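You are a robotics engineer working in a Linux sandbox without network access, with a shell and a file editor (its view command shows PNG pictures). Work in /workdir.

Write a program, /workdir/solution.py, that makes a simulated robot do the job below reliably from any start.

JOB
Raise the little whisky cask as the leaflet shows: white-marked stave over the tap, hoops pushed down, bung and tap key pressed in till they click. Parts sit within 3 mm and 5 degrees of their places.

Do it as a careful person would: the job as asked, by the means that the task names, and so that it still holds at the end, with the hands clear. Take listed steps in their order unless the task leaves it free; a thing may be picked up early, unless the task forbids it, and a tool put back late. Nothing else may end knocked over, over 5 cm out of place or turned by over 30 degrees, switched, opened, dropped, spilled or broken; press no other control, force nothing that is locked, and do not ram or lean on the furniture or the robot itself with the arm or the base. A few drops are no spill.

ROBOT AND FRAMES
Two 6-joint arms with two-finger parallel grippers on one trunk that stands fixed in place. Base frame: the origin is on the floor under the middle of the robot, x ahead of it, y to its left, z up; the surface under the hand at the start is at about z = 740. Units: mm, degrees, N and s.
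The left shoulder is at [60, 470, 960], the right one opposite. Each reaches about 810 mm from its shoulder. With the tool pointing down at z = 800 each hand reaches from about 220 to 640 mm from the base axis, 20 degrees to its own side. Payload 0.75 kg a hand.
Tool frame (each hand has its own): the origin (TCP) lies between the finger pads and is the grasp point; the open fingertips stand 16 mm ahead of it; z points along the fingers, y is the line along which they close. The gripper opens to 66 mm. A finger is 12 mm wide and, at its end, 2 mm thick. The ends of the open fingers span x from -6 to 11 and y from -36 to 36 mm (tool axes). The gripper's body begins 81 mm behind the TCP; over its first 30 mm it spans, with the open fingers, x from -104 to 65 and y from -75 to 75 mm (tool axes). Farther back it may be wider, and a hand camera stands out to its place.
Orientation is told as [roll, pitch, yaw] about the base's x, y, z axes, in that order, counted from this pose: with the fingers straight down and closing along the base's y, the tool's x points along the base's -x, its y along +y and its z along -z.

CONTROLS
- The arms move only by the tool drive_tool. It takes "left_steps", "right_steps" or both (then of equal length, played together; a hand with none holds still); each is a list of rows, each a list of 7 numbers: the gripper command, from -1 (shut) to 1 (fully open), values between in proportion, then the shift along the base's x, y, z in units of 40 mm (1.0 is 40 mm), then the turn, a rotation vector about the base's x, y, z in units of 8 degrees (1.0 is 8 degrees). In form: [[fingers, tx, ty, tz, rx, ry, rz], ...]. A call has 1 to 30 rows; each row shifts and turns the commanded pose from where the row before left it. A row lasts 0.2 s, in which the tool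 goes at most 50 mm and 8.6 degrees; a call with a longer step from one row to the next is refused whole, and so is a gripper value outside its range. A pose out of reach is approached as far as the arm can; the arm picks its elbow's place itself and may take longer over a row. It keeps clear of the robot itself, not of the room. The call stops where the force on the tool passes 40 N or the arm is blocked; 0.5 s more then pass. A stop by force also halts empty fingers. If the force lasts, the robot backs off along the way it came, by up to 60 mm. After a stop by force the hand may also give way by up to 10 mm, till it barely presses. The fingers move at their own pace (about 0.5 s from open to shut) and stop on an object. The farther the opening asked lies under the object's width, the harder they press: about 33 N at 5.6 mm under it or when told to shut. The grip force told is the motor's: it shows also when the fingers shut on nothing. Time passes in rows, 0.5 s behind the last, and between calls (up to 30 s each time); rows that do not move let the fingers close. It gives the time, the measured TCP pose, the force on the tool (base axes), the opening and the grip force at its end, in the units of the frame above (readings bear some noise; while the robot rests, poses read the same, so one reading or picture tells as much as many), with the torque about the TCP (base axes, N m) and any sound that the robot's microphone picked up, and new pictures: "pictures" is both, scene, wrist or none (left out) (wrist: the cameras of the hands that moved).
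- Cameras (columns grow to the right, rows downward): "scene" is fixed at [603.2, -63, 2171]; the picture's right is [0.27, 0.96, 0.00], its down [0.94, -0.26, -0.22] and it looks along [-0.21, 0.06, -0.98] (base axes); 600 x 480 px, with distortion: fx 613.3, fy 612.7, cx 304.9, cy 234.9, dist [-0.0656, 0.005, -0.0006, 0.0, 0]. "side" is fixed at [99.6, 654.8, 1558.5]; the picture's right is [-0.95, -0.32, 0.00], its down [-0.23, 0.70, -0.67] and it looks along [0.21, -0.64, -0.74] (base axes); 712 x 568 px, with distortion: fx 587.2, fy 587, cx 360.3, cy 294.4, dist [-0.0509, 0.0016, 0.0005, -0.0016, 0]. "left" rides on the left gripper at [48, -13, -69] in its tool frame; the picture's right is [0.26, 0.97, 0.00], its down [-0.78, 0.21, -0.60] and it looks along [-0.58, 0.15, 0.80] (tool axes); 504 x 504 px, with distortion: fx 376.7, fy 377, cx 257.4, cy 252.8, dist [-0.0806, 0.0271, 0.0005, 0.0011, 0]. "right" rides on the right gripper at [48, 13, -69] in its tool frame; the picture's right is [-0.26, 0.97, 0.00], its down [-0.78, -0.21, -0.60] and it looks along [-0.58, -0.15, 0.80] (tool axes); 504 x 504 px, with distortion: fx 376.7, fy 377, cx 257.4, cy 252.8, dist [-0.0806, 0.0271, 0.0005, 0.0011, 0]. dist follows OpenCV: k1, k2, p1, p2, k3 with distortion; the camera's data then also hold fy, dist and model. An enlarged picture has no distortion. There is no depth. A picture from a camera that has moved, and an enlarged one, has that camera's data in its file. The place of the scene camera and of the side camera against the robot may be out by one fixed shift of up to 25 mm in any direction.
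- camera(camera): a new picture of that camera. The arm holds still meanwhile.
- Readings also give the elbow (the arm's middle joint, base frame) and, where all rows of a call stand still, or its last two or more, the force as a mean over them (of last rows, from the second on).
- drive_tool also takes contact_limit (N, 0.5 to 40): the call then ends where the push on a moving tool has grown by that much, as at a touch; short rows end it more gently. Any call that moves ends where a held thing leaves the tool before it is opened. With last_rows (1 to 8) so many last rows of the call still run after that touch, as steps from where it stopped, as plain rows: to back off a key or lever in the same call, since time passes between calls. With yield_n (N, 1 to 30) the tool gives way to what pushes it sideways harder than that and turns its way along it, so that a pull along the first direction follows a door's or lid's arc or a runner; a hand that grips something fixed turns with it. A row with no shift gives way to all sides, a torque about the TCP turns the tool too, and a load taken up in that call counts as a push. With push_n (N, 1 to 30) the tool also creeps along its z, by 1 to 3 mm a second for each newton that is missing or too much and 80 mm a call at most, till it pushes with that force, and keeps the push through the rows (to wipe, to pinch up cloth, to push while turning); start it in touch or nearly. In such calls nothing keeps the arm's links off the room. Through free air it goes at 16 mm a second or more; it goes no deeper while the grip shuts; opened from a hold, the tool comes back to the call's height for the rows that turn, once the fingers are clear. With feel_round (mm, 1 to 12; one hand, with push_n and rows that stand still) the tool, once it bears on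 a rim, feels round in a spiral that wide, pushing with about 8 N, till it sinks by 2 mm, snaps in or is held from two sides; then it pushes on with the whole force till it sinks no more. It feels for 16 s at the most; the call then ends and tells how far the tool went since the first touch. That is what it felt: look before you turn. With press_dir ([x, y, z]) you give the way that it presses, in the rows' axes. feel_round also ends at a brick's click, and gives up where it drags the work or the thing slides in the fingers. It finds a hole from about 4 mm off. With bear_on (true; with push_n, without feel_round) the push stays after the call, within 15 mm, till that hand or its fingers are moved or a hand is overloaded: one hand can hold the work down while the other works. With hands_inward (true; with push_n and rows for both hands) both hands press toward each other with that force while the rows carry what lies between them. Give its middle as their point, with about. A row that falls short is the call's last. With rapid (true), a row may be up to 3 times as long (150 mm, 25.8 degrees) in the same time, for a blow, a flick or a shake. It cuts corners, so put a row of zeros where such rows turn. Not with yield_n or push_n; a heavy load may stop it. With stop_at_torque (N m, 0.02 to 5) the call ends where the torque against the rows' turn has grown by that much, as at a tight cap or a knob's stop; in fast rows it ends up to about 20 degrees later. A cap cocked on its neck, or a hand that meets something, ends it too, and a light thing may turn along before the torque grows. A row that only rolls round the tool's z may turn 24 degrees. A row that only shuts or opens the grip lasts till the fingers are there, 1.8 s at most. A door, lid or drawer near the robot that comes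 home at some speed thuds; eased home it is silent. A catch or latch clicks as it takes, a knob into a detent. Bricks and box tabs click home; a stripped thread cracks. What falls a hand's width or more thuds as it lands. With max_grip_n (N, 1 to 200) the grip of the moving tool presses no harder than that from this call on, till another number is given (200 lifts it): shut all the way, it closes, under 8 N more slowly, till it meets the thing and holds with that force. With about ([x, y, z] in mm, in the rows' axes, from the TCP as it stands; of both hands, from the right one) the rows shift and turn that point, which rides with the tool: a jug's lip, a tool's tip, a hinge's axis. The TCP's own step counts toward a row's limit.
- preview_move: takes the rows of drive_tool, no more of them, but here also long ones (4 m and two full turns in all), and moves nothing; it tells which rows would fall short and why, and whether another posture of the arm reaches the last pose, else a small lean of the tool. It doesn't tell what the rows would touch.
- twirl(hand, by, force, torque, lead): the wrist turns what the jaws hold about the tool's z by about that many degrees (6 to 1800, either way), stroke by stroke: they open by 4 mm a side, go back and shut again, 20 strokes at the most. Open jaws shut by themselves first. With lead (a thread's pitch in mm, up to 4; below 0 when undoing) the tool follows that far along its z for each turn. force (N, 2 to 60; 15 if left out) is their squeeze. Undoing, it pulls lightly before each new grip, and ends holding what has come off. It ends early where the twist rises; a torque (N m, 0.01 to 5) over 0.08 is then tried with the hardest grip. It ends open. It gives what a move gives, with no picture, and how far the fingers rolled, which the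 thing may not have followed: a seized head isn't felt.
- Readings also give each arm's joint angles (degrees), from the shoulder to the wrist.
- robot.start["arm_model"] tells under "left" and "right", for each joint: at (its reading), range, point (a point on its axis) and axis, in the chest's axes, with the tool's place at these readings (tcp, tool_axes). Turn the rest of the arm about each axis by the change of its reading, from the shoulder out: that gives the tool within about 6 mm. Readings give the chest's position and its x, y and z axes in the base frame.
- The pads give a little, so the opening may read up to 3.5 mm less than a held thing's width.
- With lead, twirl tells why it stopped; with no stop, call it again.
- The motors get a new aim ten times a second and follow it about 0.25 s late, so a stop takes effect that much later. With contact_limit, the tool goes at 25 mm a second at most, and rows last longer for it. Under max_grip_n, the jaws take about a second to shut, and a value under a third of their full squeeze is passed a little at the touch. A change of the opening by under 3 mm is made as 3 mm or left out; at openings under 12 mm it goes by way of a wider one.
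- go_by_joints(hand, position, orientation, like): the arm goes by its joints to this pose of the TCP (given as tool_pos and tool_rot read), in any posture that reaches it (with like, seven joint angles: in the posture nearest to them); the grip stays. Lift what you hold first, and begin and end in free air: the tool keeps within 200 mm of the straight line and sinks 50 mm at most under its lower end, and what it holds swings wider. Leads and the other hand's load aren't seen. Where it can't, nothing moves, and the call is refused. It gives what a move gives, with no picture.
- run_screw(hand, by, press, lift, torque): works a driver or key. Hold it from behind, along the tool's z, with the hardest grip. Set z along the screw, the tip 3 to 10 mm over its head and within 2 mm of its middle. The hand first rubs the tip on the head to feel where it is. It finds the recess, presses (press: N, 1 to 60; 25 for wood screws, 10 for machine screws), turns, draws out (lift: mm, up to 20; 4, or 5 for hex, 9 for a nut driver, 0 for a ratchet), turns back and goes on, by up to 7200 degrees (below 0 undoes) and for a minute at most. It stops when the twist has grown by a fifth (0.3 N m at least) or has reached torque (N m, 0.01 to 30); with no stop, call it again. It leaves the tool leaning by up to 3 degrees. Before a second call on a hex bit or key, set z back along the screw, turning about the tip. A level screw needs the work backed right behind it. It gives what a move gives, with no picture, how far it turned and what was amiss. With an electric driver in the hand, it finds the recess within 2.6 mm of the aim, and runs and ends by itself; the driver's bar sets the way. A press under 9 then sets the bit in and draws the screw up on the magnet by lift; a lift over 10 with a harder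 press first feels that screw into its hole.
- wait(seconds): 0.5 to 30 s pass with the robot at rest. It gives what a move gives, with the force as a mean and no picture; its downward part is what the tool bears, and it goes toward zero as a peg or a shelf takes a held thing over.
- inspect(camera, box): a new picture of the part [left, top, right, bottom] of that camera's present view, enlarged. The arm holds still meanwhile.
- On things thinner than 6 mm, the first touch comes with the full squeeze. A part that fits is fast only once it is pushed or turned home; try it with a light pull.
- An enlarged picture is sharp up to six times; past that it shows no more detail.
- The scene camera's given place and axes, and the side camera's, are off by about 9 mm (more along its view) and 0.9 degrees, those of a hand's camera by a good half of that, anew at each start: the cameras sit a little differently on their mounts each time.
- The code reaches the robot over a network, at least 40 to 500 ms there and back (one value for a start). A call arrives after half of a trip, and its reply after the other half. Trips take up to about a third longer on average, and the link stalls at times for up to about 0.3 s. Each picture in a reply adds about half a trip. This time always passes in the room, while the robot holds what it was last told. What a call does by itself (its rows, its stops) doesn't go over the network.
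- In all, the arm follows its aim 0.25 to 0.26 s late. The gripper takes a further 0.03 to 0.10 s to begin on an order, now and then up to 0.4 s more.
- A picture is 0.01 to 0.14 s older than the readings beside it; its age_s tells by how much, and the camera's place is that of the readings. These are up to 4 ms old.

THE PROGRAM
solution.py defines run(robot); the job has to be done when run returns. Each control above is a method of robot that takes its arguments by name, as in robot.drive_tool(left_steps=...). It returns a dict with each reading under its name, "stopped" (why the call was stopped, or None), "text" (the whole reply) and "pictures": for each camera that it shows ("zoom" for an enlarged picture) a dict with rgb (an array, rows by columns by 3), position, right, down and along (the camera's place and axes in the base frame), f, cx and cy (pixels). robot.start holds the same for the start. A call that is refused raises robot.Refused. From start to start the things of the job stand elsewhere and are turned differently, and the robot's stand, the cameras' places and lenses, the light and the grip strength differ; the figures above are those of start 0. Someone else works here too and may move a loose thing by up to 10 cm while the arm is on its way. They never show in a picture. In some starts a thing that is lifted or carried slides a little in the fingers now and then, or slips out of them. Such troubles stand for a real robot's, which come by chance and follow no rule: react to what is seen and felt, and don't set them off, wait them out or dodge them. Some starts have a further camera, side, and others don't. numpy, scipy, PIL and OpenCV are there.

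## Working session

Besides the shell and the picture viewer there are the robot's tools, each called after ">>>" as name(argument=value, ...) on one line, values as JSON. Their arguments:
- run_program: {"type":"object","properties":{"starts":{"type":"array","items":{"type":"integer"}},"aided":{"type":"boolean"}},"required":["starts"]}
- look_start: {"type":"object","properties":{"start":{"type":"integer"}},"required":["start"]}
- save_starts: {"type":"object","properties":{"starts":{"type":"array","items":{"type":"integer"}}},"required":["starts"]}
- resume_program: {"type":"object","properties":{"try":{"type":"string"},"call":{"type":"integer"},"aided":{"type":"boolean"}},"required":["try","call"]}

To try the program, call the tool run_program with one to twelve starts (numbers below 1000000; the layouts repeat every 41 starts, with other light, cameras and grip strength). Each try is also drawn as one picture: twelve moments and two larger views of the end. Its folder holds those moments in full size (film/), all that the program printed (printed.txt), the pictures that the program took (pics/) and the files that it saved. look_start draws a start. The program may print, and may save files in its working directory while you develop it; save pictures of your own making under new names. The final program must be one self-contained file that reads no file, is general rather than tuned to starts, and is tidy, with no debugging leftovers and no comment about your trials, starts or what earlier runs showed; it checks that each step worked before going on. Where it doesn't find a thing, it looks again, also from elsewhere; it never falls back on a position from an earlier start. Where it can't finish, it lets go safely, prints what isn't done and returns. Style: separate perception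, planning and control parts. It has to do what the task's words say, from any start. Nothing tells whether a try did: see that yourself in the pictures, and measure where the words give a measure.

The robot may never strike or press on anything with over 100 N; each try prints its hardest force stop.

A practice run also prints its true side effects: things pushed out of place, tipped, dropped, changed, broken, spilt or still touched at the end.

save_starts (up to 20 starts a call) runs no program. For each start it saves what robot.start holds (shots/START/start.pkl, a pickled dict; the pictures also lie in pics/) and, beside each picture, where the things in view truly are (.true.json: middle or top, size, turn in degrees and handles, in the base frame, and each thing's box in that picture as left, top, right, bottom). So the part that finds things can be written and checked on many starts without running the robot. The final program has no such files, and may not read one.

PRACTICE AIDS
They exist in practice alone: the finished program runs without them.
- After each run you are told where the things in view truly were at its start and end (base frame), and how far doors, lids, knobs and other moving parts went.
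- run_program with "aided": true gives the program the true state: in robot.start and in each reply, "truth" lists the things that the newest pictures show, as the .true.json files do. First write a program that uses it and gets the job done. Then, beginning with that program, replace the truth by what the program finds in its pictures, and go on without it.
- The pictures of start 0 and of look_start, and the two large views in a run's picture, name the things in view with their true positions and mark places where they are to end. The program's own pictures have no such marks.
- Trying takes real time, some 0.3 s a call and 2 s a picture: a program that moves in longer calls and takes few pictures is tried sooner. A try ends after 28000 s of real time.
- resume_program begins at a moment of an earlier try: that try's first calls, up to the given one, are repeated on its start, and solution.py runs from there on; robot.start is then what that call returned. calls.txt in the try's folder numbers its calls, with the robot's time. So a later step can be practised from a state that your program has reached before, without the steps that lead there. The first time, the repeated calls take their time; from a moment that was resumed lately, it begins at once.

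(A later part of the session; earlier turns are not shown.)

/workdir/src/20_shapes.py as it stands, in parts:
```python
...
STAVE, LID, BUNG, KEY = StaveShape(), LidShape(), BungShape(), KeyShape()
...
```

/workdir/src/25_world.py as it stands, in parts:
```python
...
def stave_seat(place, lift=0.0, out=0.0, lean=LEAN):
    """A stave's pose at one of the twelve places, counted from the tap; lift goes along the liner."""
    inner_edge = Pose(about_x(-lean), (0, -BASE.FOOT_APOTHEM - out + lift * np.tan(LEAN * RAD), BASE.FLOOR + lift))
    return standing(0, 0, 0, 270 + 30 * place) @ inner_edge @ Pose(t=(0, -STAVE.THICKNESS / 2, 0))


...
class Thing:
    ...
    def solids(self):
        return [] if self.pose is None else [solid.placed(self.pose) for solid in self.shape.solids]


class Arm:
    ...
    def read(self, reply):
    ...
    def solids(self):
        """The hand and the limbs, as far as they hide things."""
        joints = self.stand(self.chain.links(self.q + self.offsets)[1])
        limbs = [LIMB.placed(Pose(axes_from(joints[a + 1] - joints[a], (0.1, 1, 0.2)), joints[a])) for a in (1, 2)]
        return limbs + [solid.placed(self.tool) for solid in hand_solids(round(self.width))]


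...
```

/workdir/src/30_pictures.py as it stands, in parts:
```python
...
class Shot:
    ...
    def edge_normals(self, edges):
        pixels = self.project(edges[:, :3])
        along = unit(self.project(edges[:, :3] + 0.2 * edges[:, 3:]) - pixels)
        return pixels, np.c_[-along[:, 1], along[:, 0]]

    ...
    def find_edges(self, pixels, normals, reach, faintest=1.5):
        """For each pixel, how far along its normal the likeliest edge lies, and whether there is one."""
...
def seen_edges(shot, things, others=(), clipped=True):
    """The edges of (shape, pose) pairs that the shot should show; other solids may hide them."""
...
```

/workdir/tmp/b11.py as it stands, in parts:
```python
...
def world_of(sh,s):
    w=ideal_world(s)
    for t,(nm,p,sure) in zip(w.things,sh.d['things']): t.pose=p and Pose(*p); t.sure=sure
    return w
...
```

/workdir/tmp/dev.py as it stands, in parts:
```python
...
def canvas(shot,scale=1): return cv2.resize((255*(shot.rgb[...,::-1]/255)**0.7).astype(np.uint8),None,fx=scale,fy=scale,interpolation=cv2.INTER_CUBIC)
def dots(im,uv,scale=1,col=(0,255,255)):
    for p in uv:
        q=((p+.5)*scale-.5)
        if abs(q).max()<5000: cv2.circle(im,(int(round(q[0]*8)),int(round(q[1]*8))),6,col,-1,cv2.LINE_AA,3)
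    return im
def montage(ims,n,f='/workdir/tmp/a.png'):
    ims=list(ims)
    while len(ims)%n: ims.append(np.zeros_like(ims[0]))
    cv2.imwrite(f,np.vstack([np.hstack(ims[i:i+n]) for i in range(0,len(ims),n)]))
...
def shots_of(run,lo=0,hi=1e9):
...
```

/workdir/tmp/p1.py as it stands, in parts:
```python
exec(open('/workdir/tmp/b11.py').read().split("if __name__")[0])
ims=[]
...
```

```bash
cd /workdir && cat src/60_servo.py src/57_views.py; cat src/dev_trace.py | head -130
```

```text
# ======================================================================================
# Control: moving the soft arms
# ======================================================================================

class Mishap(Exception):
    """A step did not go as planned."""


ROW_UNITS = np.array([40, 40, 40, 8, 8, 8.0])
ROW_TIME = 0.2
GIVE_PER_NM = np.array([0.15, 0.135, 0.113, 0.65, 0.45, 0.62])
FRICTION = np.array([0.15, 0.13, 0.34, 0.11, 0.15, 0.14])
FRICTION_PER_SAG = np.array([0.44, 0.59, 0.13, 0.23, 0.27, 0.44])
MM_PER_DEGREE = np.array([1, 1, 1, 4, 4, 4.0])


class Servo:
    """Drives one arm.  Its joints sag and stick, so the commanded posture (the aim) has to lead them."""

    def __init__(self, robot, world, arm):
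        self.robot, self.world, self.arm = robot, world, arm
        self.aim, self.aim_known, self.fingers = arm.q, False, 1.0
        self.reply, self.clicked = None, False

    def call(self, control, **arguments):
        try:
            self.reply = getattr(self.robot, control)(**arguments)
        except self.robot.Refused as refusal:
            raise Mishap(f"{control} was refused: {refusal}") from refusal
        for arm in self.world.arms if "left_tool_pos" in self.reply else ():
            arm.read(self.reply)
        self.clicked |= any(word in str(self.reply.get("heard")) for word in ("click", "snap"))
        trouble = self.reply.get("stopped") or next((name for name in self.reply if "out of reach" in name), None)
        if trouble:
            self.aim, self.aim_known = self.arm.q, False
            raise Mishap(trouble)

    def sag(self, q):
        tool, points, axes = self.arm.chain.links(q)
        torque = 0
        for mass, centre, joints in ((0.8, points[..., 2, :], 2), (0.65, points[..., 3, :], 3), (0.8, tool((-5, 0, -116)), 6)):
            lever = (np.cross(centre[..., None, :] - points, -EZ) * axes).sum(-1) / 1000
            torque = torque + 9.81 * mass * lever * (np.arange(6) < joints)
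        return GIVE_PER_NM * torque

    def friction(self, q):
        return FRICTION + FRICTION_PER_SAG * np.abs(self.sag(q))

    def aim_for(self, q, change=0.0):
        """The aim that lets the joints come to rest at q after moving by this change."""
        return q - self.sag(q) + self.friction(q) * np.clip(change / 0.06, -1, 1)

    def take_over(self):
        """Name the commanded pose outright, so that later rows count from a known one."""
        aim = self.aim_for(self.arm.q)
        pose = self.arm.chain.tool(aim)
        with contextlib.suppress(Mishap):
            self.call("go_by_joints", hand=self.arm.hand, position=pose.t.tolist(), orientation=angles_of(pose).tolist(),
                      like=np.insert(aim * self.arm.chain.signs, 2, 0).tolist())
            self.aim, self.aim_known = aim, True

    def play(self, aims, free=True):
        """Send these aims as rows.  Where a free move ends tells how the commanded pose has crept."""
        arm, chain, fine, expected = self.arm, self.arm.chain, [self.aim], self.arm.q
        for aim in aims:
            step = chain.tool(fine[-1]).step_to(chain.tool(aim))
            parts = int(max(length(step[:3]) / 44, length(step[3:]) / 8.0)) + 1
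            fine += list(np.linspace(fine[-1], aim, parts + 1)[1:])
            expected = expected + np.clip(0, aim - self.aim_for(expected, 1), aim - self.aim_for(expected, -1))
        poses = chain.tool(np.array(fine))
        rows = np.c_[np.full(len(fine) - 1, self.fingers), np.round(poses[:-1].step_to(poses[1:]) / ROW_UNITS, 6)]
        for first in range(0, len(rows), 30):
            self.call("drive_tool", **{arm.hand + "_steps": rows[first:first + 30].tolist()})
            self.aim = fine[min(first + 30, len(rows))]
        if free:
            surprise = arm.q - expected
            self.aim = self.aim + 0.2 * surprise / max(1, length(chain.jacobian(arm.q) @ surprise * MM_PER_DEGREE) / 5)

    def go(self, postures, speed):
        """Through these postures at about this speed (mm/s), easing in and out of each."""
        if not np.isfinite(postures).all():
            raise Mishap("a pose is out of reach")
        if not self.aim_known:
            self.take_over()
        aims, here = [], self.arm.q
        for q in postures:
            poses = self.arm.chain.tool(np.linspace(here, q, 9))
            steps = poses[:-1].step_to(poses[1:]) * 8
            needed = max(np.linalg.norm(steps[:, :3], axis=1).max() / (speed * ROW_TIME),
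                         np.linalg.norm(steps[:, 3:], axis=1).max() / min(7.5, speed / 12))
            pace = np.r_[0.25, 0.65, np.ones(int(needed - 0.8)), 0.65, 0.25] if needed > 1.8 else np.array([0.3, 0.7])
            aims += list(self.aim_for(here + np.outer(np.cumsum(pace) / pace.sum(), q - here), q - here))
            here = q
        self.play(aims + aims[-1:])

    def line(self, tool, speed):
        """In a straight line to a true tool pose."""
        start = self.arm.tool
        step = start.step_to(tool)
        shares = np.linspace(0, 1, int(length(step[:3]) / 18 + length(step[3:]) / 12) + 2)[1:]
        self.go(self.arm.joints_for(start.moved(np.outer(shares, step)), -2), speed)

    def toward(self, tool, limit=np.inf):
        """The change of the joints that takes the tool toward a pose, by at most limit (mm)."""
        J = self.arm.jacobian() * MM_PER_DEGREE[:, None]
        miss = self.arm.tool.step_to(tool) * MM_PER_DEGREE
        return np.linalg.solve(J.T @ J + np.eye(6), J.T @ miss * min(1, limit / max(length(miss), 1e-6)))

    def settle(self, tool, tolerance, points=((0, 0, 0),), weights=(1, 1, 0.5), tries=5):
        """Correct what is left of a move, till these points of the tool's frame are near enough."""
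        for _ in range(tries):
            if np.linalg.norm((tool(points) - self.arm.tool(points)) * weights, axis=1).max() < tolerance:
                break
            change = 0.9 * self.toward(tool, 6)
            self.play([self.aim_for(self.arm.q + change, change)] * 2)

    def press(self, force, point, depth):
        """Push a point of the tool's frame down by depth, with up to this force; a click ends the push."""
        arm, start, share, self.clicked = self.arm, self.arm.tool, 0.0, False
        sunk = gained = felt = 0.0
        with contextlib.suppress(Mishap):
            for _ in range(14):
                q = arm.joints_for(start.shifted(-sunk * EZ), -5)
                q = q if np.isfinite(q).all() else arm.q
                J = arm.jacobian(point)[:3]
                give = GIVE_PER_NM * (J.T @ force) / RAD / 1000
                share += min((depth - sunk - gained) / -(J @ give)[2], 0.4, 1 - felt)
                share = np.clip(share, 0.05, 1.9)
                aim = self.aim_for(q, 0.3 * give) + share * give
                self.play(np.linspace(self.aim, aim, 4)[1:], free=False)
                gained = start(point)[2] - arm.tool(point)[2] - sunk
                sunk, felt = sunk + gained, -self.reply[arm.hand + "_ft_force"][2] / force[2]
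                if self.clicked or sunk > depth - 0.8 or ((felt > 0.93 or share > 1.8) and gained < 0.5):
                    break
            self.play(np.linspace(self.aim, self.aim_for(arm.q), 4)[1:], free=False)

    def set_fingers(self, command, rows):
        """Work the fingers, with the joints' springs at ease."""
        if self.fingers != command:
            self.fingers = command
            self.play([self.aim_for(self.arm.q)] * rows, free=False)

    def open_to(self, width):
        self.set_fingers(min(width / 33 - 1, 1.0), 2)

    def shut(self):
        self.set_fingers(-1.0, 3)


# ======================================================================================
# Planning: views, and pushes with the fingertips
# ======================================================================================

AIM_RAY = unit([0, -0.25, 1])


def view_postures(arm, centre, distances, elevations):
    """Postures in which the hand's camera looks at a point through the gap of the open fingers."""
    distance, elevation, azimuth, roll = grid(distances, elevations, np.arange(0, 360, 20), np.arange(0, 360, 30)).T
    R = about_z(azimuth) @ about_y(-90 - elevation) @ about_z(roll)
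    cameras = Pose(R @ axes_from(AIM_RAY, EY).T, centre - R[..., 2] * distance[:, None])
    q = arm.joints_for(cameras @ arm.mount.inverse(), 8)
    return q[np.isfinite(q[:, 0])]


def view_distances(shape):
    return np.ptp(shape.skin, axis=0).max() * 0.7 + np.array([130, 180, 250, 330])


def sameness(eyes, shots):
    """A cost for camera places near those of earlier shots."""
    return sum(12 * np.maximum(150 - np.linalg.norm(eyes - shot.pose.t, axis=1), 0) for shot in shots)


def best_view(room, points, solids, distances, elevations, dislike):
    """(cost, posture) for a near view of these points with few of them hidden; dislike rates the camera's places."""
    arm, centre = room.arm, points.mean(0)
    postures = view_postures(arm, centre, distances, elevations)
    if not len(postures):
        return np.inf, None
    eyes = (arm.tool_at(postures) @ arm.mount).t
    costs = 0.5 * travel(postures, arm.q) + 4 * np.linalg.norm(eyes - centre, axis=1) + dislike(eyes)
    costs += 200 * strain(postures) + 8 * np.maximum(np.abs(postures[:, 3]) - 70, 0)
    order = np.argsort(costs)[:700]
    order = order[room.at(postures[order]) > 25]
    order = order[np.sort(np.unique(np.round(eyes[order]), axis=0, return_index=True)[1])][:50]
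    totals = [costs[k] + 2500 * (1 - unhidden(points, eyes[k], solids).mean()) for k in order]
    return (min(totals), postures[order[np.argmin(totals)]]) if totals else (np.inf, None)


Push = collections.namedtuple("Push", "kind cost point outward depth arm tool", defaults=(None, None))
# The shut fingers touch with their very edge, hook over a stave's top, or stand with their end across a hoop's rim.
BY_EDGE, BY_HOOK, BY_END = "edge", "hook", "end"
GUIDED_BELOW = CASK_TOP - 6


def waiting_pose(push, tool):
    out, up = (22, 12) if push.kind == BY_EDGE else (7, 24)
    return tool.shifted(out * push.outward + up * EZ)


def pushing_pose(arm, push, solids):
    """(cost, tool) for the shut fingers to touch a push's point from outside, as steeply as can be."""
    tilts = {BY_EDGE: np.arange(15, 71, 5), BY_HOOK: np.arange(-55, 16, 10), BY_END: np.arange(-5, 36, 10)}[push.kind]
    swivel, tilt, roll = grid(span(75, 15), tilts, np.arange(0, 360, 15)).T
    R = about_z(azimuth_of(push.outward) + swivel) @ about_y(tilt) @ about_z(roll) @ FINGERS_DOWN
    ends, roots = (box_corners(*section) @ R.swapaxes(-1, -2) for section in ((-1.7, 8, -2, 2, 16.4), (-18.9, 17.6, -22.3, 22.3, -31)))
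    if push.kind == BY_HOOK:
        share = (ends[..., 2].min(1, keepdims=True) + 5 - ends[..., 2]) / np.maximum((roots - ends)[..., 2], 1)
        ends = ends + (roots - ends) * share[..., None]
    proud = ends @ push.outward - (ends @ push.outward).min(1, keepdims=True)
    weights = np.exp(-proud * (push.kind != BY_END))[..., None]
    tools = Pose(R, push.point - (ends * weights).sum(1) / weights.sum(1))
    before, after = tools.shifted(4 * push.outward + 6 * EZ), tools.shifted(-3 * push.outward - 12 * EZ)
    postures = arm.joints_for(Pose.stack([before, waiting_pose(push, tools), after]), 5)
    awkward = 10 - np.sort(proud)[:, 2] if push.kind == BY_END else np.sort(proud)[:, 1]
    costs = np.nan_to_num((tilt / 30) ** 2 + 0.3 * awkward + strain(postures).max(0), nan=np.inf)
    order = np.argsort(costs)[:np.isfinite(costs).sum()]
    room = Room(arm, solids, 0)
    for some in np.array_split(order, len(order) // 100 + 1) if len(order) else ():
        free = some[(room.at(postures[0, some], 8) > 2.5) & (room.at(postures[1, some], 20) > 12)]
        if len(free):
            return costs[free[0]], tools[free[0]]
    return np.inf, None


def handiest_push(world, pushes, without):
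    """One of the pushes, with the arm and the tool's pose for it; None if none is within reach."""
    solids, options = world.solids(without) + [LOOSE_LAYER], []
    for push, arm in itertools.product(pushes, world.arms):
        cost, tool = pushing_pose(arm, push, solids)
        if tool is not None:
            options.append(push._replace(cost=push.cost + cost, arm=arm, tool=tool))
    return min(options, key=lambda push: push.cost, default=None)


def leaning_push(world, stave):
    """The push that lays a stave onto the liner: best where the liner backs it, else just over its tipping point."""
    outward, top = unit(stave.home.t * (1, 1, 0)), (0, -STAVE.THICKNESS / 2, STAVE.LENGTH)
    return handiest_push(world, [Push(BY_EDGE, 0, stave.pose(STAVE.CHEST), outward, stave.stands_off() + 4),
                                 Push(BY_HOOK, 6, stave.pose(top), outward, (stave.pose(top) - stave.home(top)) @ outward + 1)], [])


def driving_push(world, hoop, futile):
    """The next push on a hoop's rim.  The hoop rocks: its middle sinks by a third of the push's depth, and its far side rises."""
    above, pushes = hoop.pose.t[2] - hoop.home.t[2], []
    for outward in map(heading, range(0, 360, 30)):
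        across = unit(outward @ hoop.pose.R * (1, 1, 0))
        rim = hoop.pose(across * hoop.shape.top_radius + hoop.shape.HEIGHT * EZ)
        rise = hoop.pose.R[2] @ across * hoop.shape.radius
        hold = CASK_TOP - hoop.pose.t[2] + rise
        depth = min(1.3 * above + 0.75 * rise, 1.6 * (rise + 8), max(3 * hold - 8, 5))
        cost = -0.8 * rise + sum(3 * max(outward @ push.outward, 0) ** 4 for push in futile)
        if rim[2] < GUIDED_BELOW:
            pushes.append(Push(BY_EDGE, cost, cask_radius(rim[2]) * outward + rim[2] * EZ, outward, depth))
        elif rim[2] - CASK_TOP > max(4, depth - 6):
            pushes.append(Push(BY_END, cost, rim - outward, outward, rim[2] - CASK_TOP))
        else:
            pushes.append(Push(BY_EDGE, cost, rim - 0.8 * outward, outward, depth))
    return handiest_push(world, [push for push in pushes if push.depth > 1.5], [hoop])

# ---------------- dev only ----------------
import faulthandler, pickle, time, traceback, os, sys, glob
LIMIT = 5400
class Trace:
    def __init__(s, robot):
        s.robot, s.start, s.Refused, s.n, s.t = robot, robot.start, robot.Refused, 0, robot.start['time_s']
        s.f = open('log.pkl', 'wb'); s.txt = open('log.txt', 'w'); s.t0 = time.time(); s.truth = robot.start.get('truth'); s.last = robot.start
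    def dump(s, kind, d):
        pickle.dump((kind, s.n, d), s.f); s.f.flush()
    def note(s, *a):
        print(f'{s.n:4d} {s.t:6.1f}', *a, file=s.txt, flush=True)
    def __getattr__(s, name):
        def f(**k):
            if time.time() - s.t0 > LIMIT - 60: raise SystemExit('dev time limit')
            r = getattr(s.robot, name)(**k); s.n += 1; s.t = r.get('time_s', s.t); s.last = r
            if r.get('pictures'): s.truth = r.get('truth')
            s.dump('call', dict(name=name, args=k, reply={a: b for a, b in r.items() if a not in ('pictures', 'truth', 'text')}))
            if r.get('stopped'): s.note('STOPPED', r['stopped'])
            extra = [l for l in r['text'].split('\n') if not l.startswith(('left_', 'right_', 'time_s', 'chest', 'left joints', 'right joints', 'truth')) and 'pics/' not in l and l.strip() not in ('', 'taken')]
            if extra: s.note('TEXT', ' | '.join(extra)[:300])
            if PRESSING: h = PRESSING[0]; s.note('   pressing', r[h + '_tool_pos'], 'F', r[h + '_ft_force'], 'w', r[h + '_gripper_width'])
            return r
        return f
TR = JOB = None; PRESSING = []
def note(*a):
    if TR: TR.note(*a)
def P_(p): return None if p is None else (p.R.copy(), p.t.copy())
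def wrap_(cls, name, before=None, after=None):
    old = getattr(cls, name) if cls else globals()[name]
    @functools.wraps(old)
    def new(self, *a, **k):
        if before: before(self, *a, **k)
        r = old(self, *a, **k)
        if after: after(self, r, *a, **k)
        return r
    setattr(cls, name, new) if cls else globals().update({name: new})
def r1(v): return np.round(v, 1).tolist()
def nm(t): return t.name + (str(JOB.world.staves.index(t)) + '>' + str(t.home and groove_place(t.home)) if t.shape is STAVE else '')
def sg(s): return f'sup {s.support:.2f} n {s.count} c {s.contrast:.2f}' + ('' if s.good else ' BAD')
def where(t, p):
    if p is None: return None
    if t.home is not None and p.t[2] > 45: return 'home' + str(r1(Pose().step_to(max(alike(t.shape, t.home), key=lambda h: h.R[:, 0] @ p.R[:, 0]).inverse() @ p)))
    return str(r1(p.t)) + f' yaw {azimuth_of(p.R[:, 0]):.0f} tilt {angle_between(p.R[:, 2], EZ):.0f}'
def truth_of(t, p):
    if not TR.truth or p is None or getattr(JOB, 'off', None) is None: return ''
    h = {STAVE: 70, LID: 17}.get(t.shape, 7); c = p(h * EZ)
    ts = [x for x in TR.truth if t.name in x['name']]
    if not ts: return ''
    x = min(ts, key=lambda x: length(x['centre'] - JOB.off - c))
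    return f"TRUE-seen {r1(x['centre'] - JOB.off - c)} tilt {x['tilt']}"
def _shot(self, shot, *a, **k):
    shot.n = TR.n; shot.told = shot.pose; shot.pic = self.servo.reply['pictures'][self.arm.hand]
def _sight(self, ok, shot, *a, **k):
    arm = self.arm
    note('  look', arm.hand, ok, 'miss', r1(length(shot.told((0, 0, 200)) - shot.pose((0, 0, 200)))), 'doubt', r1(self.calibration.doubt(arm.q)[0]))
    jpg = cv2.imencode('.jpg', shot.rgb[..., ::-1], [cv2.IMWRITE_JPEG_QUALITY, 94, cv2.IMWRITE_JPEG_SAMPLING_FACTOR, cv2.IMWRITE_JPEG_SAMPLING_FACTOR_444])[1]
    TR.dump('shot', dict(hand=arm.hand, pic=dict(shot.pic, rgb=None), jpg=jpg, pose=P_(shot.pose), told=P_(shot.told), tool=P_(arm.tool), q=arm.q, width=arm.width, ok=ok,
        blockers=[(b.corners.astype('f4'), b.planes.astype('f4')) for b in shot.blockers], grips=[P_(a.grip) for a in self.world.arms],
        things=[(t.name, P_(t.pose), t.sure) for t in self.world.things], held=[a.held and self.world.things.index(a.held) for a in self.world.arms], truth=TR.truth))
wrap_(Hand, 'shoot', after=_shot); wrap_(Hand, 'sight', after=_sight)
def _line(self, r, tool, *a, **k): note('   line', self.arm.hand, 'err', r1(tool.step_to(self.arm.tool)[:3]), 'F', self.reply[self.arm.hand + '_ft_force'], 'w', self.arm.width)
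def _settle(self, r, tool, *a, **k): note('   settle', 'err', r1(tool.step_to(self.arm.tool)))
def _travel(self, r, P, *a, **k): note('   travel', self.arm.hand, 'err', r1(self.arm.tool_at(P).step_to(self.arm.tool)[:3]), 'q', np.round(self.arm.q).astype(int).tolist())
wrap_(Servo, 'line', after=_line); wrap_(Servo, 'settle', after=_settle); wrap_(Hand, 'move', after=_travel)
wrap_(Servo, 'shut', after=lambda s, r: note('  shut', s.arm.width))
wrap_(Servo, 'press', before=lambda s, f, p, *a: (PRESSING.append(s.arm.hand), note(' PRESS', r1(f), 'at', r1(s.arm.tool(p)), 'r', r1(length(s.arm.tool(p)[:2])), *map(r1, a))),
      after=lambda s, r, f, p, *a: (PRESSING.clear(), note(' pressed to', r1(s.arm.tool(p)), 'r', r1(length(s.arm.tool(p)[:2])), 'click', s.clicked)))
wrap_(Hand, 'take', before=lambda s, t, g: note('TAKE', s.arm.hand, nm(t), 'grip', [x is g for x in grips_for(t.shape)].index(True), 'slant', round(angle_between((t.pose @ g.pose).R[:, 2], -EZ)), where(t, t.pose)))
wrap_(Hand, 'lower', after=lambda s, r, st, *a: note(' lowered', r, r1(st.pose.step_to(s.arm.held.pose))))
for _n in ('push_in', 'push_down'):
    wrap_(Hand, _n, before=lambda s, p, n=_n: note(n.upper(), p.kind, s.arm.hand, 'az', round(azimuth_of(p.outward)), 'slant', round(angle_between(p.tool.R[:, 2], -EZ)), 'r', r1(length(p.point[:2])), 'z', r1(p.point[2]), 'depth', r1(p.depth)))
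wrap_(None, 'at_rest', after=lambda shots, s, t, o: note(' at_rest', nm(t), len(shots), sg(s), where(t, s.pose), truth_of(t, s.pose)))
wrap_(None, 'in_the_fingers', after=lambda shots, s, arm, o: note(' in_fingers', len(shots), sg(s), r1(Pose().step_to(arm.held.pose.inverse() @ s.pose)), truth_of(arm.held, s.pose)))
def _picked(self, r, shot, things):
    for t in things:
        if t.pose is not None: note('FOUND', nm(t), where(t, t.pose), truth_of(t, t.pose))
wrap_(Lookout, 'pick_out', after=_picked)
wrap_(Lookout, 'search_table', before=lambda s, things, *a: note('SEARCH', [nm(t) for t in things]))
wrap_(None, 'find_leaflet', after=lambda s, p: note('LEAFLET', p and r1(p.t)))
wrap_(Mishap, '__init__', before=lambda s, *a: note('MISHAP', *a))
class Pk(pickle.Pickler):
    def persistent_id(s, o):
        if isinstance(o, Trace): return 'TR'
        if isinstance(o, dict) and 'text' in o: return 'None'
        if isinstance(o, type) and globals().get(o.__name__) is o and o.__module__ == Pose.__module__: return o.__name__
        if isinstance(o, Shape):
            for k, v in globals().items():
                if v is o: return k
                if isinstance(v, (list, tuple)) and k.isupper():
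                    for i, x in enumerate(v):
                        if x is o: return f'{k}[{i}]'
class Upk(pickle.Unpickler):
    def persistent_load(s, k): return eval(k)
def ck_name(r): return 'ck_' + '_'.join(f'{x:.0f}' for x in r['left_tool_pos'] + r['right_tool_pos']) + '.pkl'
def checkpoint(job, label):
    with open(ck_name(TR.last), 'wb') as f: Pk(f).dump(job)
    note('CHECKPOINT', label)
def restore(start):
    here = np.array(start['left_tool_pos'] + start['right_tool_pos'])
    best = min(glob.glob('/workdir/runs/*/ck_*_*.pkl'), key=lambda f: (round(length(np.array(os.path.basename(f)[3:-4].split('_'), float) - here) / 4), f))
    note('RESTORED', best)
    return Upk(open(best, 'rb')).load()
class Steps(list):
    def __delitem__(s, k):
        list.__delitem__(s, k)
        if s:
            hand = next(iter(JOB.hands.values())); hand.servo.call('wait', seconds=0.5); checkpoint(JOB, 'before ' + s[0][0])
def dev_work(job): job.work()
if os.path.exists('/workdir/src/dev_extra.py'): exec(open('/workdir/src/dev_extra.py').read())
def run(robot):
    global TR, JOB
    faulthandler.dump_traceback_later(LIMIT, exit=True, file=open('hang.txt', 'w'))
    TR = Trace(robot)
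    try:
        if TR.t > 1: JOB = restore(TR.start)
        else:
            JOB = Cooper(TR); JOB.to_do = Steps(JOB.to_do)
            JOB.off = next((np.r_[np.array(t['centre'][:2]) - (11, 135.9), 740] for t in TR.start.get('truth', ()) if 'marked' in t['name']), None)
        dev_work(JOB)
    except BaseException: note(traceback.format_exc()); print(traceback.format_exc()[-400:])
    print('calls', TR.n, 'sim', TR.t, 'real', round(time.time() - TR.t0))
    faulthandler.cancel_dump_traceback_later()
```

```bash
cd /workdir && cp -r src old/src_ctx8 && grep -n "class Hoop" -A28 src/20_shapes.py; cat tmp/dev.py tmp/b11.py tmp/ed.py tmp/lg.sh tmp/sum.sh; ls runs | tail -14
```

```text
176:class HoopShape(Shape):
177-    """A slightly tapered band; the origin is in the middle of its wide, lower edge."""
178-    HEIGHT, WALL, period = 14.0, 1.7, 15
179-
180-    def __init__(self, radius):
181-        self.radius, self.top_radius = radius, radius - 1.2
182-        section = [(r + side * self.WALL / 2, z) for r, z in ((self.top_radius, self.HEIGHT), (radius, 0)) for side in (-1, 1)]
183-        self.fixed_edges = np.vstack([circle(r, z, 60) for r, z in section])
184-        self.solids = ring_solids([(r + 0.4 * (r < radius - z / 12), z) for r, z in section], 24)
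185-        self.skin, self.marks = self.fixed_edges[::3, :3], circle(radius, 0, 4)[:, :3]
186-
187-
188-class LidShape(Shape):
189-    """A disc on a spigot, with a brass collar round the bung's hole."""
190-    RADIUS, UNDERSIDE, FACE, COLLAR, TOP, period = 55.8, 8.4, 18.2, 15.8, 34.0, 15
191-
192-    def __init__(self):
193-        self.fixed_edges = np.vstack([circle(self.RADIUS, self.FACE, 60), circle(self.COLLAR, self.TOP, 24), circle(9.3, self.TOP, 16),
194-                                      circle(self.RADIUS, self.UNDERSIDE, 30), circle(self.COLLAR, self.FACE, 24)])
195-        self.solids = [drum(43, 0, self.UNDERSIDE), drum(self.RADIUS, self.UNDERSIDE, self.FACE, sides=36), drum(self.COLLAR, self.FACE, self.TOP)]
196-        self.skin = np.vstack([solid.corners[::2] for solid in self.solids[:2]])
197-
198-    def edges(self, eye):
199-        return np.vstack([self.fixed_edges, flanks(self.COLLAR, self.FACE, self.TOP, eye, 4)])
200-
201-
202-class BungShape(Shape):
203-    """A cork shank under a dark, bevelled head; the origin is at the shank's tip."""
204-    SHANK, BEVEL, TOP, RADIUS, period = 15.2, 28.0, 31.0, 14.0, 15
import os,glob,pickle,json,time,sys
os.environ['OMP_NUM_THREADS']='1'; os.environ['OPENBLAS_NUM_THREADS']='1'
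for f in sorted(glob.glob('/workdir/src/[0-9]*.py')): exec(compile(open(f).read(),f,'exec'))
np.set_printoptions(precision=2,suppress=True,linewidth=200)
def start_of(s): return pickle.load(open(f'/workdir/shots/{s%41}/start.pkl','rb'))
def canvas(shot,scale=1): return cv2.resize((255*(shot.rgb[...,::-1]/255)**0.7).astype(np.uint8),None,fx=scale,fy=scale,interpolation=cv2.INTER_CUBIC)
def dots(im,uv,scale=1,col=(0,255,255)):
    for p in uv:
        q=((p+.5)*scale-.5)
        if abs(q).max()<5000: cv2.circle(im,(int(round(q[0]*8)),int(round(q[1]*8))),6,col,-1,cv2.LINE_AA,3)
    return im
def montage(ims,n,f='/workdir/tmp/a.png'):
    ims=list(ims)
    while len(ims)%n: ims.append(np.zeros_like(ims[0]))
    cv2.imwrite(f,np.vstack([np.hstack(ims[i:i+n]) for i in range(0,len(ims),n)]))
MARKED=pickle.load(open('/workdir/tmp/marked.pkl','rb'))
LAYOUTS={}
for _s,_m in sorted(MARKED.items()): LAYOUTS.setdefault(tuple(_m),_s)
def ideal_world(s):
    w=World(start_of(s))
    for a in w.arms: a.stand=standing(*(MARKED[s%41]-(11,135.9)),TABLE).inverse(); a.mount=a.chain.tool(a.q).inverse()@Shot(start_of(s)['pictures'][a.hand]).pose
    return w
def load(run):
    out=[]
    with open(glob.glob(f'/workdir/runs/{run}')[0]+'/log.pkl','rb') as f:
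        try:
            while True: out.append(pickle.load(f))
        except (EOFError,pickle.UnpicklingError): pass
    return out
def shots_of(run,lo=0,hi=1e9):
    res=[]
    for kind,n,d in load(run):
        if kind=='shot' and lo<=n<=hi:
            if 'jpg' in d:
                sh=Shot(dict(d['pic'],rgb=cv2.imdecode(d['jpg'],1)[...,::-1])); sh.pose=Pose(*d['pose']); cover_fingers(sh,Pose(*d['tool']),d['width']); sh.blockers=[Solid(c,p.astype(float)) for c,p in d['blockers']]
            else: sh=Shot(d['pic']); sh.pose=Pose(*d['pose']); sh.free=np.unpackbits(d['free'])[:504*504].reshape(504,504)
            sh.d=d; sh.n=n; res.append(sh)
    return res
def topview(shots,z=5,box=(-230,280,-400,400),res=1.0):
    xs=np.arange(box[1],box[0],-res); ys=np.arange(box[3],box[2],-res); P=grid(xs,ys,[z]); best=np.zeros(len(P)); out=np.zeros((len(P),3),np.uint8)
    for sh in shots:
        ok=sh.shows(P); sol=FIXTURE_SOLIDS+[STAVE.solids[0].placed(Pose(*p)) for n,p,_ in sh.d['things'] if n=='stave' and p]
        ok[ok]=unhidden(P[ok],sh.pose.t,[s for s in sol]); d=P-sh.pose.t; w=ok*(-d[:,2])/np.linalg.norm(d,axis=1)**3; take=w>best
        uv=np.round(sh.project(P[take])).astype(int); out[take]=canvas(sh)[uv[:,1],uv[:,0]]; best[take]=w[take]
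    return out.reshape(len(xs),len(ys),3)
def zooms_of(run):
    res=collections.defaultdict(list)
    for kind,n,d in load(run):
        if kind=='zoom': sh=Shot(d['pic']); sh.pose=Pose(*d['pose']); sh.d=d; res[d['name']].append(sh)
    return res
def small(im,k): return cv2.resize(im,(k,k),interpolation=cv2.INTER_AREA)
def pfit(shots,model,p0,reaches=(14,10,7,5,4,3,3),sd=3,slack=.4,show=True):
    """model(p,eye)->visible edges (bench frame); each view may shift a bit"""
    p=np.r_[p0,np.zeros(3*len(shots))].astype(float); n=len(p0); prior=np.r_[np.broadcast_to(1/np.array(sd,float),n),np.full(3*len(shots),3/slack)]; q0=p.copy()
    for reach in reaches:
        rows=[];rhs=[]
        for i,sh in enumerate(shots):
            def f(p): e,_=model(p[:n],sh); e=e.copy(); e[:,:3]+=p[n+3*i:n+3*i+3]; return e
            e=f(p); vis=model(p[:n],sh)[1]&sh.shows(e[:,:3]); px,nr=sh.edge_normals(e); off,found=sh.find_edges(px,nr,reach,1.0); ok=vis&found
            J=np.stack([((sh.project(f(p+.01*d)[:,:3])-px)*nr).sum(1)*100 if k<n or 0<=k-n-3*i<3 else np.zeros(len(e)) for k,d in enumerate(np.eye(len(p)))],1)
            rows.append(J[ok]); rhs.append(off[ok])
        J=np.vstack(rows); b=np.concatenate(rhs); d=np.zeros(len(p))
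        for sc in (reach,reach/2,reach/3,reach/4):
            w=1/(1+((b-J@d)/sc)**2)**2; d=np.linalg.solve(J.T@(J*w[:,None])+np.diag(prior**2),J.T@(w*b)-prior**2*(p-q0))
        p+=d
    ims=[]
    for i,sh in enumerate(shots):
        e,vis=model(p[:n],sh); ims.append(dots(canvas(sh),sh.project(e[vis,:3]+p[n+3*i:n+3*i+3])))
    if show: print(p[:n].round(2),'support',(np.abs(b-J@d)<1.5).mean().round(2),'shifts',np.linalg.norm(p[n:].reshape(-1,3),axis=1).round(1))
    return p[:n],ims
def lathe_model(rings,solids,x,y,sh,sides=()):
    eye=sh.pose.t-(x,y,0); e=np.vstack([circle(r,z,48) for r,z in rings]+[flanks(r,a,b,eye,6) for r,a,b in sides]); vis=unhidden(e[:,:3],eye,solids); e[:,:2]+=(x,y); return e,vis
exec(open('/workdir/tmp/dev.py').read())
def world_of(sh,s):
    w=ideal_world(s)
    for t,(nm,p,sure) in zip(w.things,sh.d['things']): t.pose=p and Pose(*p); t.sure=sure
    return w
if __name__=='__main__':
  for s in map(int,sys.argv[1:]):
    L=[l.split() for l in open(f'/workdir/runs/017_start{s}/log.txt') if 'at_rest small hoop 2' in l]; ns=[int(l[0]) for l in L][:6]
    S=shots_of(f'017_start{s}',ns[0]-6,ns[-1]); off=np.r_[MARKED[s]-(11,135.9),740]
    for n,l in zip(ns,L):
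        shots=[x for x in S if x.n<=n][-2:]; w=world_of(shots[-1],s); t=w.hoops[2]; t.pose=t.home; t0=time.time()
        f=on_the_cask(shots,t,w.solids([t])); tr=[x for x in shots[-1].d['truth'] if 'small' in x['name']]
        print(s,n,'old',l[7],'new %.2f'%f.support,f.count,f.pose.t.round(1),'tilt %.0f'%angle_between(f.pose.R[:,2],EZ),tr and ((tr[0]['centre']-off-f.pose(7*EZ)).round(1),tr[0]['tilt']),'%.1fs'%(time.time()-t0))
import glob as _g
def _f(f): return (_g.glob(f'/workdir/src/{f}*.py') or ['/workdir/'+f])[0]
def sub(f,a,b):
    f=_f(f); s=open(f).read(); assert s.count(a)==1,(f,a,s.count(a)); open(f,'w').write(s.replace(a,b))
def between(f,a,b,new):
    f=_f(f); s=open(f).read(); assert s.count(a)==1,(f,a,s.count(a)); i=s.index(a); j=s.index(b,i+1) if b else len(s); open(f,'w').write(s[:i]+new+s[j:])
#!/bin/bash
# lg.sh RUN FROM TO [regex to drop]
grep -v "${4:-look\|travel\|   line\|settle\|pressing}" /workdir/runs/$1/log.txt | awk -v a=$2 -v b=$3 '$1>=a && $1<=b {$2=""; print}' | sed 's/TRUE-seen/T/; s/, /,/g; s/ c 1.00//' | cut -c1-150
#!/bin/bash
# sum.sh RUNNO : last home readings, snaps, mishaps
for d in /workdir/runs/$1_start*; do echo -n "$(basename $d) snaps $(grep -c 'click True' $d/log.txt) low $(grep -c 'lowered False' $d/log.txt) mis $(grep -c MISHAP $d/log.txt) "; for t in "large hoop" "medium hoop" "small hoop" "lid" "bung" "tap key"; do grep "at_rest $t" $d/log.txt | tail -1 | sed 's/.*home\[[^,]*,[^,]*, \([^]]*\)\].*/[\1]/; s/, /,/g; s/,-\?0.0\]/]/' | cut -c1-40 | tr '\n' ' '; done; echo; done
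020_start8
020_start9
021_start12
021_start13
021_start14
021_start15
021_start16
021_start17
021_start18
021_start19
021_start20
021_start22
021_start6
021_start9
```

```bash
cd /workdir && tmp/lg.sh 021_start17 318 352 'settle|travel' | cut -c1-190
```

```text
318  travel left err [-0.6,0.5,0.6] q [-62,15,69,4,81,-75]
319  look left True miss 0.3 doubt 0.2
320  travel left err [-1.1,0.2,0.7] q [-37,25,62,-32,87,-139]
321  look left True miss 0.3 doubt 0.3
321  at_rest stave0>0 2 sup 0.47 n 70 BAD home[-0.8,-0.4,-0.4,4.9,0.0,-0.3] T [-0.1,0.1,-0.3] tilt 0
321  at_rest stave1>9 2 sup 0.97 n 34 home[0.5,0.0,0.0,-0.0,0.0,0.2] T [0.5,0.6,-0.3] tilt 6
321  at_rest stave2>5 2 sup 0.95 n 40 home[-0.1,-0.1,0.0,-0.2,0.0,-0.2] T [0.2,-0.4,-0.3] tilt 5
321  at_rest stave3>8 2 sup 0.91 n 44 home[-0.9,-0.1,-0.1,0.1,-0.0,-0.4] T [0.4,0.3,-0.3] tilt 5
321  at_rest stave4>3 2 sup 0.92 n 37 home[-0.9,-0.1,-0.0,0.1,-0.0,0.3] T [-0.1,-0.5,-0.3] tilt 5
321  at_rest stave5>10 2 sup 0.91 n 34 home[-0.1,-0.1,0.0,-0.1,-0.0,0.1] T [-0.4,-0.1,-0.3] tilt 5
321  at_rest stave6>1 2 sup 0.93 n 45 home[-1.6,0.1,-0.0,0.0,0.0,0.3] T [0.7,-0.8,-0.3] tilt 5
321  at_rest stave7>11 2 sup 0.77 n 52 home[-0.3,0.1,0.0,-0.0,-0.0,-0.1] T [-0.3,0.0,-0.4] tilt 6
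321  at_rest stave8>4 2 sup 0.90 n 39 home[0.6,0.1,0.1,-0.1,0.0,-0.2] T [-0.1,-0.6,-0.4] tilt 5
321  at_rest stave9>7 2 sup 0.97 n 30 home[-0.3,-0.1,-0.1,0.1,-0.0,-0.1] T [-0.3,0.3,-0.2] tilt 5
321  at_rest stave10>2 2 sup 0.88 n 50 home[-0.1,0.0,0.0,-0.0,0.0,0.4] T [-0.3,-0.2,-0.3] tilt 5
321  at_rest stave11>6 2 sup 0.94 n 49 home[0.8,-0.2,-0.0,0.2,0.0,-0.1] T [0.2,-0.9,-0.3] tilt 5
322  CHECKPOINT before fitting the large hoop
322  TAKE right large hoop grip 15 slant 21 [-84.3,-188.9,0.1] yaw 64 tilt 0
324  travel right err [-0.4,-2.6,-1.4] q [48,31,97,26,56,-122]
325  look right False miss 0.0 doubt 0.6
325  at_rest large hoop 1 sup 0.90 n 59 c 0.85 [-84.1,-188.8,0.1] yaw 64 tilt 0 T [0.1,0.7,-0.1] tilt 0
327  line right err [-0.3,-0.2,-0.3] F [-2.5,-2.2,2.1] w 14.2
327  settle err [-0.3,-0.2,-0.3,-0.3,-0.0,-0.1]
328  line right err [-0.2,0.1,-0.5] F [-0.8,0.0,1.5] w 14.2
328  settle err [-0.2,0.1,-0.5,-0.1,-0.1,-0.0]
329  shut 0.9
330  line right err [-1.1,-1.0,-1.2] F [0.1,0.3,-5.4] w 0.9
331  travel left err [0.3,-0.7,0.1] q [0,-40,110,0,85,-1]
332  travel right err [0.7,0.8,-1.3] q [54,42,43,3,76,-23]
333  look right True miss 0.5 doubt 0.5
334  travel left err [-0.4,0.2,0.9] q [-21,24,81,-54,89,122]
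335  look left True miss 0.2 doubt 0.3
335  in_fingers 2 sup 0.69 n 186 [0.0,-0.2,-0.4,-0.2,-0.6,-0.0] T [0.3,0.3,-1.1] tilt 1
336  line right err [0.7,0.1,-1.5] F [7.1,9.1,0.9] w 0.9
336  settle err [0.7,0.1,-1.5,0.1,-0.3,0.2]
337  line right err [-0.1,-0.2,-0.9] F [1.1,0.6,-3.0] w 0.9
337  settle err [-0.1,-0.2,-0.9,0.1,0.0,0.1]
338  line right err [0.6,0.4,2.1] F [1.5,0.6,2.3] w 0.9
338  lowered True [0.6,0.5,0.9,-0.0,-0.0,-0.0]
340  line right err [-0.0,1.0,-0.1] F [0.5,0.1,-3.0] w 13.9
342  travel left err [0.6,0.8,0.4] q [-30,21,74,-35,86,107]
343  look left True miss 0.4 doubt 0.3
344  travel right err [0.1,0.8,0.3] q [61,17,72,0,69,-15]
345  look right True miss 0.1 doubt 0.5
345  at_rest large hoop 2 sup 0.41 n 264 BAD home[-0.3,0.6,88.1,-0.7,10.7,0.1] T [4.8,-0.5,-11.7] tilt 28
346  travel right err [0.7,0.2,-0.2] q [47,25,61,21,75,-117]
347  look right True miss 0.2 doubt 0.5
348  travel left err [-0.4,-0.1,-0.9] q [-47,-1,96,-17,63,6]
349  look left True miss 0.2 doubt 0.2
349  at_rest large hoop 2 sup 0.40 n 244 BAD home[0.6,0.3,83.5,-1.7,8.2,0.0] T [4.3,-0.2,-7.1] tilt 28
350  travel right err [-0.4,-1.2,-0.0] q [46,29,88,10,78,-106]
351  look right False miss 0.0 doubt 0.5
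352  travel right err [0.7,-0.9,-0.4] q [69,29,89,-16,83,-41]
```

```bash
cd /workdir && grep "stave0>0\|PUSH_IN" runs/021_start17/log.txt | cut -c1-170; for d in runs/02[01]_*; do echo -n "$d: "; awk '/CHECKPOINT before closing/{f=1} /CHECKPOINT before fitting the large/{f=0} f' $d/log.txt | grep at_rest | tail -12 | awk '{t=$NF; if (t<4||t>7) printf "%s sup %s tilt %s; ", $4,$7,t}'; echo; done
```

```text
  43  100.5 TAKE left stave0>0 grip 26 slant 0 [11.0, 135.9, 5.0] yaw 0 tilt 0
  45  107.5  at_rest stave0>0 1 sup 0.68 n 41 c 1.00 [10.9, 135.9, 5.0] yaw -0 tilt 0 TRUE-seen [0.1, 0.2, 0.0] tilt 0
  64  140.7  at_rest stave0>0 1 sup 0.61 n 38 c 1.00 home[0.7, -0.1, 0.0, -0.1, 0.0, 0.6] TRUE-seen [-0.6, -0.4, -0.3] tilt 5
 112  231.8  at_rest stave0>0 1 sup 0.60 n 40 c 1.00 home[0.4, -0.1, 0.0, -0.0, -0.0, -0.9] TRUE-seen [-0.5, -0.7, -0.3] tilt 5
 251  481.4  at_rest stave0>0 1 sup 0.67 n 18 c 1.00 BAD home[3.6, -0.1, -0.3, 1.5, 0.0, -0.3] TRUE-seen [-4.6, 4.5, -0.2] tilt 0
 321  591.2  at_rest stave0>0 2 sup 0.47 n 70 c 1.00 BAD home[-0.8, -0.4, -0.4, 4.9, 0.0, -0.3] TRUE-seen [-0.1, 0.1, -0.3] tilt 0
runs/020_start0: 
runs/020_start1: 
runs/020_start10: 
runs/020_start11: 
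runs/020_start12: 
runs/020_start3: 
runs/020_start32: 
runs/020_start4: 
runs/020_start5: 
runs/020_start7: 
runs/020_start8: 
runs/020_start9: 
runs/021_start12: 
runs/021_start13: 
runs/021_start14: 
runs/021_start15: 
runs/021_start16: 
runs/021_start17: stave0>0 sup 0.47 tilt 0; 
runs/021_start18: 
runs/021_start19: 
runs/021_start20: 
runs/021_start22: 
runs/021_start6: 
runs/021_start9: 
```

```bash
cd /workdir && cat > tmp/c1.py <<'E'
exec(open('/workdir/tmp/b11.py').read().split("if __name__")[0])
S=shots_of('021_start17',60,322); S=[x for x in S if x.n in (64,251,319,321)]
ims=[]
for sh in S:
    w=world_of(sh,17); t=w.staves[0]; o=w.solids([t])
    pose=stave_seat(0) if sh.n<200 else stave_seat(0,0,0.5,0)
    e=seen_edges(sh,[(STAVE,pose)],o); px,nr=sh.edge_normals(e); off,found=sh.find_edges(px,nr,2,1.0)
    im=canvas(sh,2); dots(im,px[found],2,(0,255,0)); dots(im,px[~found],2,(0,0,255))
    c=np.clip((px.mean(0)*2).astype(int),250,1008-250); ims.append(im[c[1]-250:c[1]+250,c[0]-250:c[0]+250])
montage(ims,2)
E
timeout 200 python tmp/c1.py; grep -n "class StaveShape" -A22 src/20_shapes.py; grep -n "def find_edges" -A28 src/30_pictures.py;  grep -n "^def fit_edges" -A40 src/30_pictures.py
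```

```text
133:class StaveShape(Shape):
134-    """The origin is in the middle of the foot; z runs to the narrow top, the rounded side faces -y."""
135-    LENGTH, THICKNESS, CHEST = 140.0, 9.0, (0, -4.5, 96)
136-
137-    def __init__(self):
138-        def section(outer, inner, z):
139-            return np.array([[-inner, 4.5, z], [inner, 4.5, z], [outer, -2.4, z], [outer / 2, -4.0, z],
140-                             [0, -4.5, z], [-outer / 2, -4.0, z], [-outer, -2.4, z]])
141-        top, foot = section(13.75, 11.6, self.LENGTH), section(16.6, 14.9, 0.0)
142-        sides = [line(top[k], foot[k], 12) for k in (0, 1, 2, 6)]
143-        self.fixed_edges = np.vstack([outline(top, 3.5), outline(foot, 5), *sides])
144-        self.solids = [Solid(np.vstack([top, foot]))]
145-        self.skin = np.vstack([top, foot, *[side[:, :3] for side in sides]])
146-        self.marks = np.outer((0, self.LENGTH), EZ)
147-        self.rests = [self.tipped(angle, self.THICKNESS / 2) for angle in (-90, 90)]
148-
149-
150-class RackShape(Shape):
151-    """The board with two rows of six slots.  The origin is under the first slot."""
152-    TOP, SLOT_FLOOR = 21.7, 5.0
153-    SLOTS = [(64.0 * row, 37.0 * place) for place in range(6) for row in range(2)]
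154-
155-    def __init__(self):
114:    def find_edges(self, pixels, normals, reach, faintest=1.5):
115-        """For each pixel, how far along its normal the likeliest edge lies, and whether there is one."""
116-        steps = np.arange(-reach - 2, reach + 3)
117-        across = pixels[:, None] + normals[:, None] * steps[None, :, None]
118-        along = np.c_[-normals[:, 1], normals[:, 0]][:, None]
119-        profile = sum(self.sample(self.tone, across + k * along) for k in (-2, -1, 0, 1, 2)) / 5
120-        slope = np.linalg.norm(profile[:, 2:] - profile[:, :-2], axis=2) / 2
121-        middle, steps = slope[:, 1:-1], steps[2:-2]
122-        peak = (middle >= slope[:, 2:]) & (middle > slope[:, :-2]) & (middle > faintest)
123-        merit = peak * np.sqrt(np.minimum(middle, 25)) * np.exp(-0.5 * (steps / (0.6 * reach)) ** 2)
124-        best, rows = merit.argmax(1), np.arange(len(pixels))
125-        a, b, c = (slope[rows, best + k] for k in range(3))
126-        return steps[best] + 0.5 * (a - c) / np.minimum(a - 2 * b + c, -1e-6), merit[rows, best] > 0
127-
128-
129-def doubled(normals):
130-    return np.stack([normals[..., 0] ** 2 - normals[..., 1] ** 2, 2 * normals[..., 0] * normals[..., 1]], -1)
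131-
132-
133-def moved_edges(pose, edges):
134-    return np.c_[pose(edges[:, :3]), edges[:, 3:] @ pose.R.T]
135-
136-
137-def unhidden(points, eye, solids, grown=-0.25):
138-    keep = np.ones(len(points), bool)
139-    for solid in solids:
140-        keep[keep] = ~solid.hides(points[keep], eye, grown)
141-    return keep
142-
173:def fit_edges(views, centre, spread, reaches=(6, 4, 3, 2), motions=np.eye(6), start=None):
174-    """Move edges rigidly (shift, turn about centre) onto the edges in (shot, edges) views.
175-
176-    The move is a mix of the rows of motions, each expected within its spread.
177-    """
178-    views = [(shot, edges) for shot, edges in views if len(edges) >= 6]
179-    count = sum(len(edges) for _, edges in views)
180-    prior = np.diag(1 / np.asarray(spread, float) ** 2)
181-    step = np.zeros(len(motions)) if start is None else np.array(start, float)
182-    information, support = 0 * prior, 0.0
183-    for reach in reaches if views else ():
184-        equations = np.vstack([edge_equations(shot, edges, centre, step @ motions, reach) for shot, edges in views])
185-        J, offset, change = equations[:, :6] @ motions.T, equations[:, 6], np.zeros(len(step))
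186-        for scale in (reach, reach / 2, reach / 3, reach / 4, reach / 4):
187-            weight = 1 / (1 + ((offset - J @ change) / scale) ** 2) ** 2 / max(1.0, np.sqrt(len(offset)) / 4)
188-            information = J.T @ (J * weight[:, None])
189-            change = np.linalg.solve(information + prior, J.T @ (weight * offset) - prior @ step)
190-        step = step + change
191-        support = float((np.abs(offset - J @ change) < 1.0).sum()) / count
192-    return Fit(step, information, support, count)
193-
194-
195-def edge_scores(shot, edges, poses, blur):
196-    """For many poses of these edges: how well they lie along the picture's, and how many are in view."""
197-    if not len(edges):
198-        return np.zeros((2, len(poses.t)))
199-    scores, counts = [], []
200-    for first in range(0, len(poses.t), 2000):
201-        seen = shot.pose.inverse() @ poses[first:first + 2000]
202-        local = seen(edges[:, :3]).astype(np.float32)
203-        ways = (edges[:, 3:] @ seen.R.swapaxes(-1, -2)).astype(np.float32)
204-        along = unit(ways[..., :2] * local[..., 2:] - local[..., :2] * ways[..., 2:])
205-        pixels = shot.image_of(local)
206-        inside = (pixels > 2).all(-1) & (pixels < shot.size - 3).all(-1) & (shot.sample(shot.free, pixels) > 0)
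207-        scores.append(-((shot.sample(shot.grain(blur), pixels) * doubled(along)).sum(-1) * inside).sum(-1))
208-        counts.append(inside.sum(-1))
209-    return np.concatenate(scores), np.concatenate(counts)
210-
211-
212-def peaks(scores, features, apart, count):
213-    """The indices of the best scores whose features lie well apart."""
```

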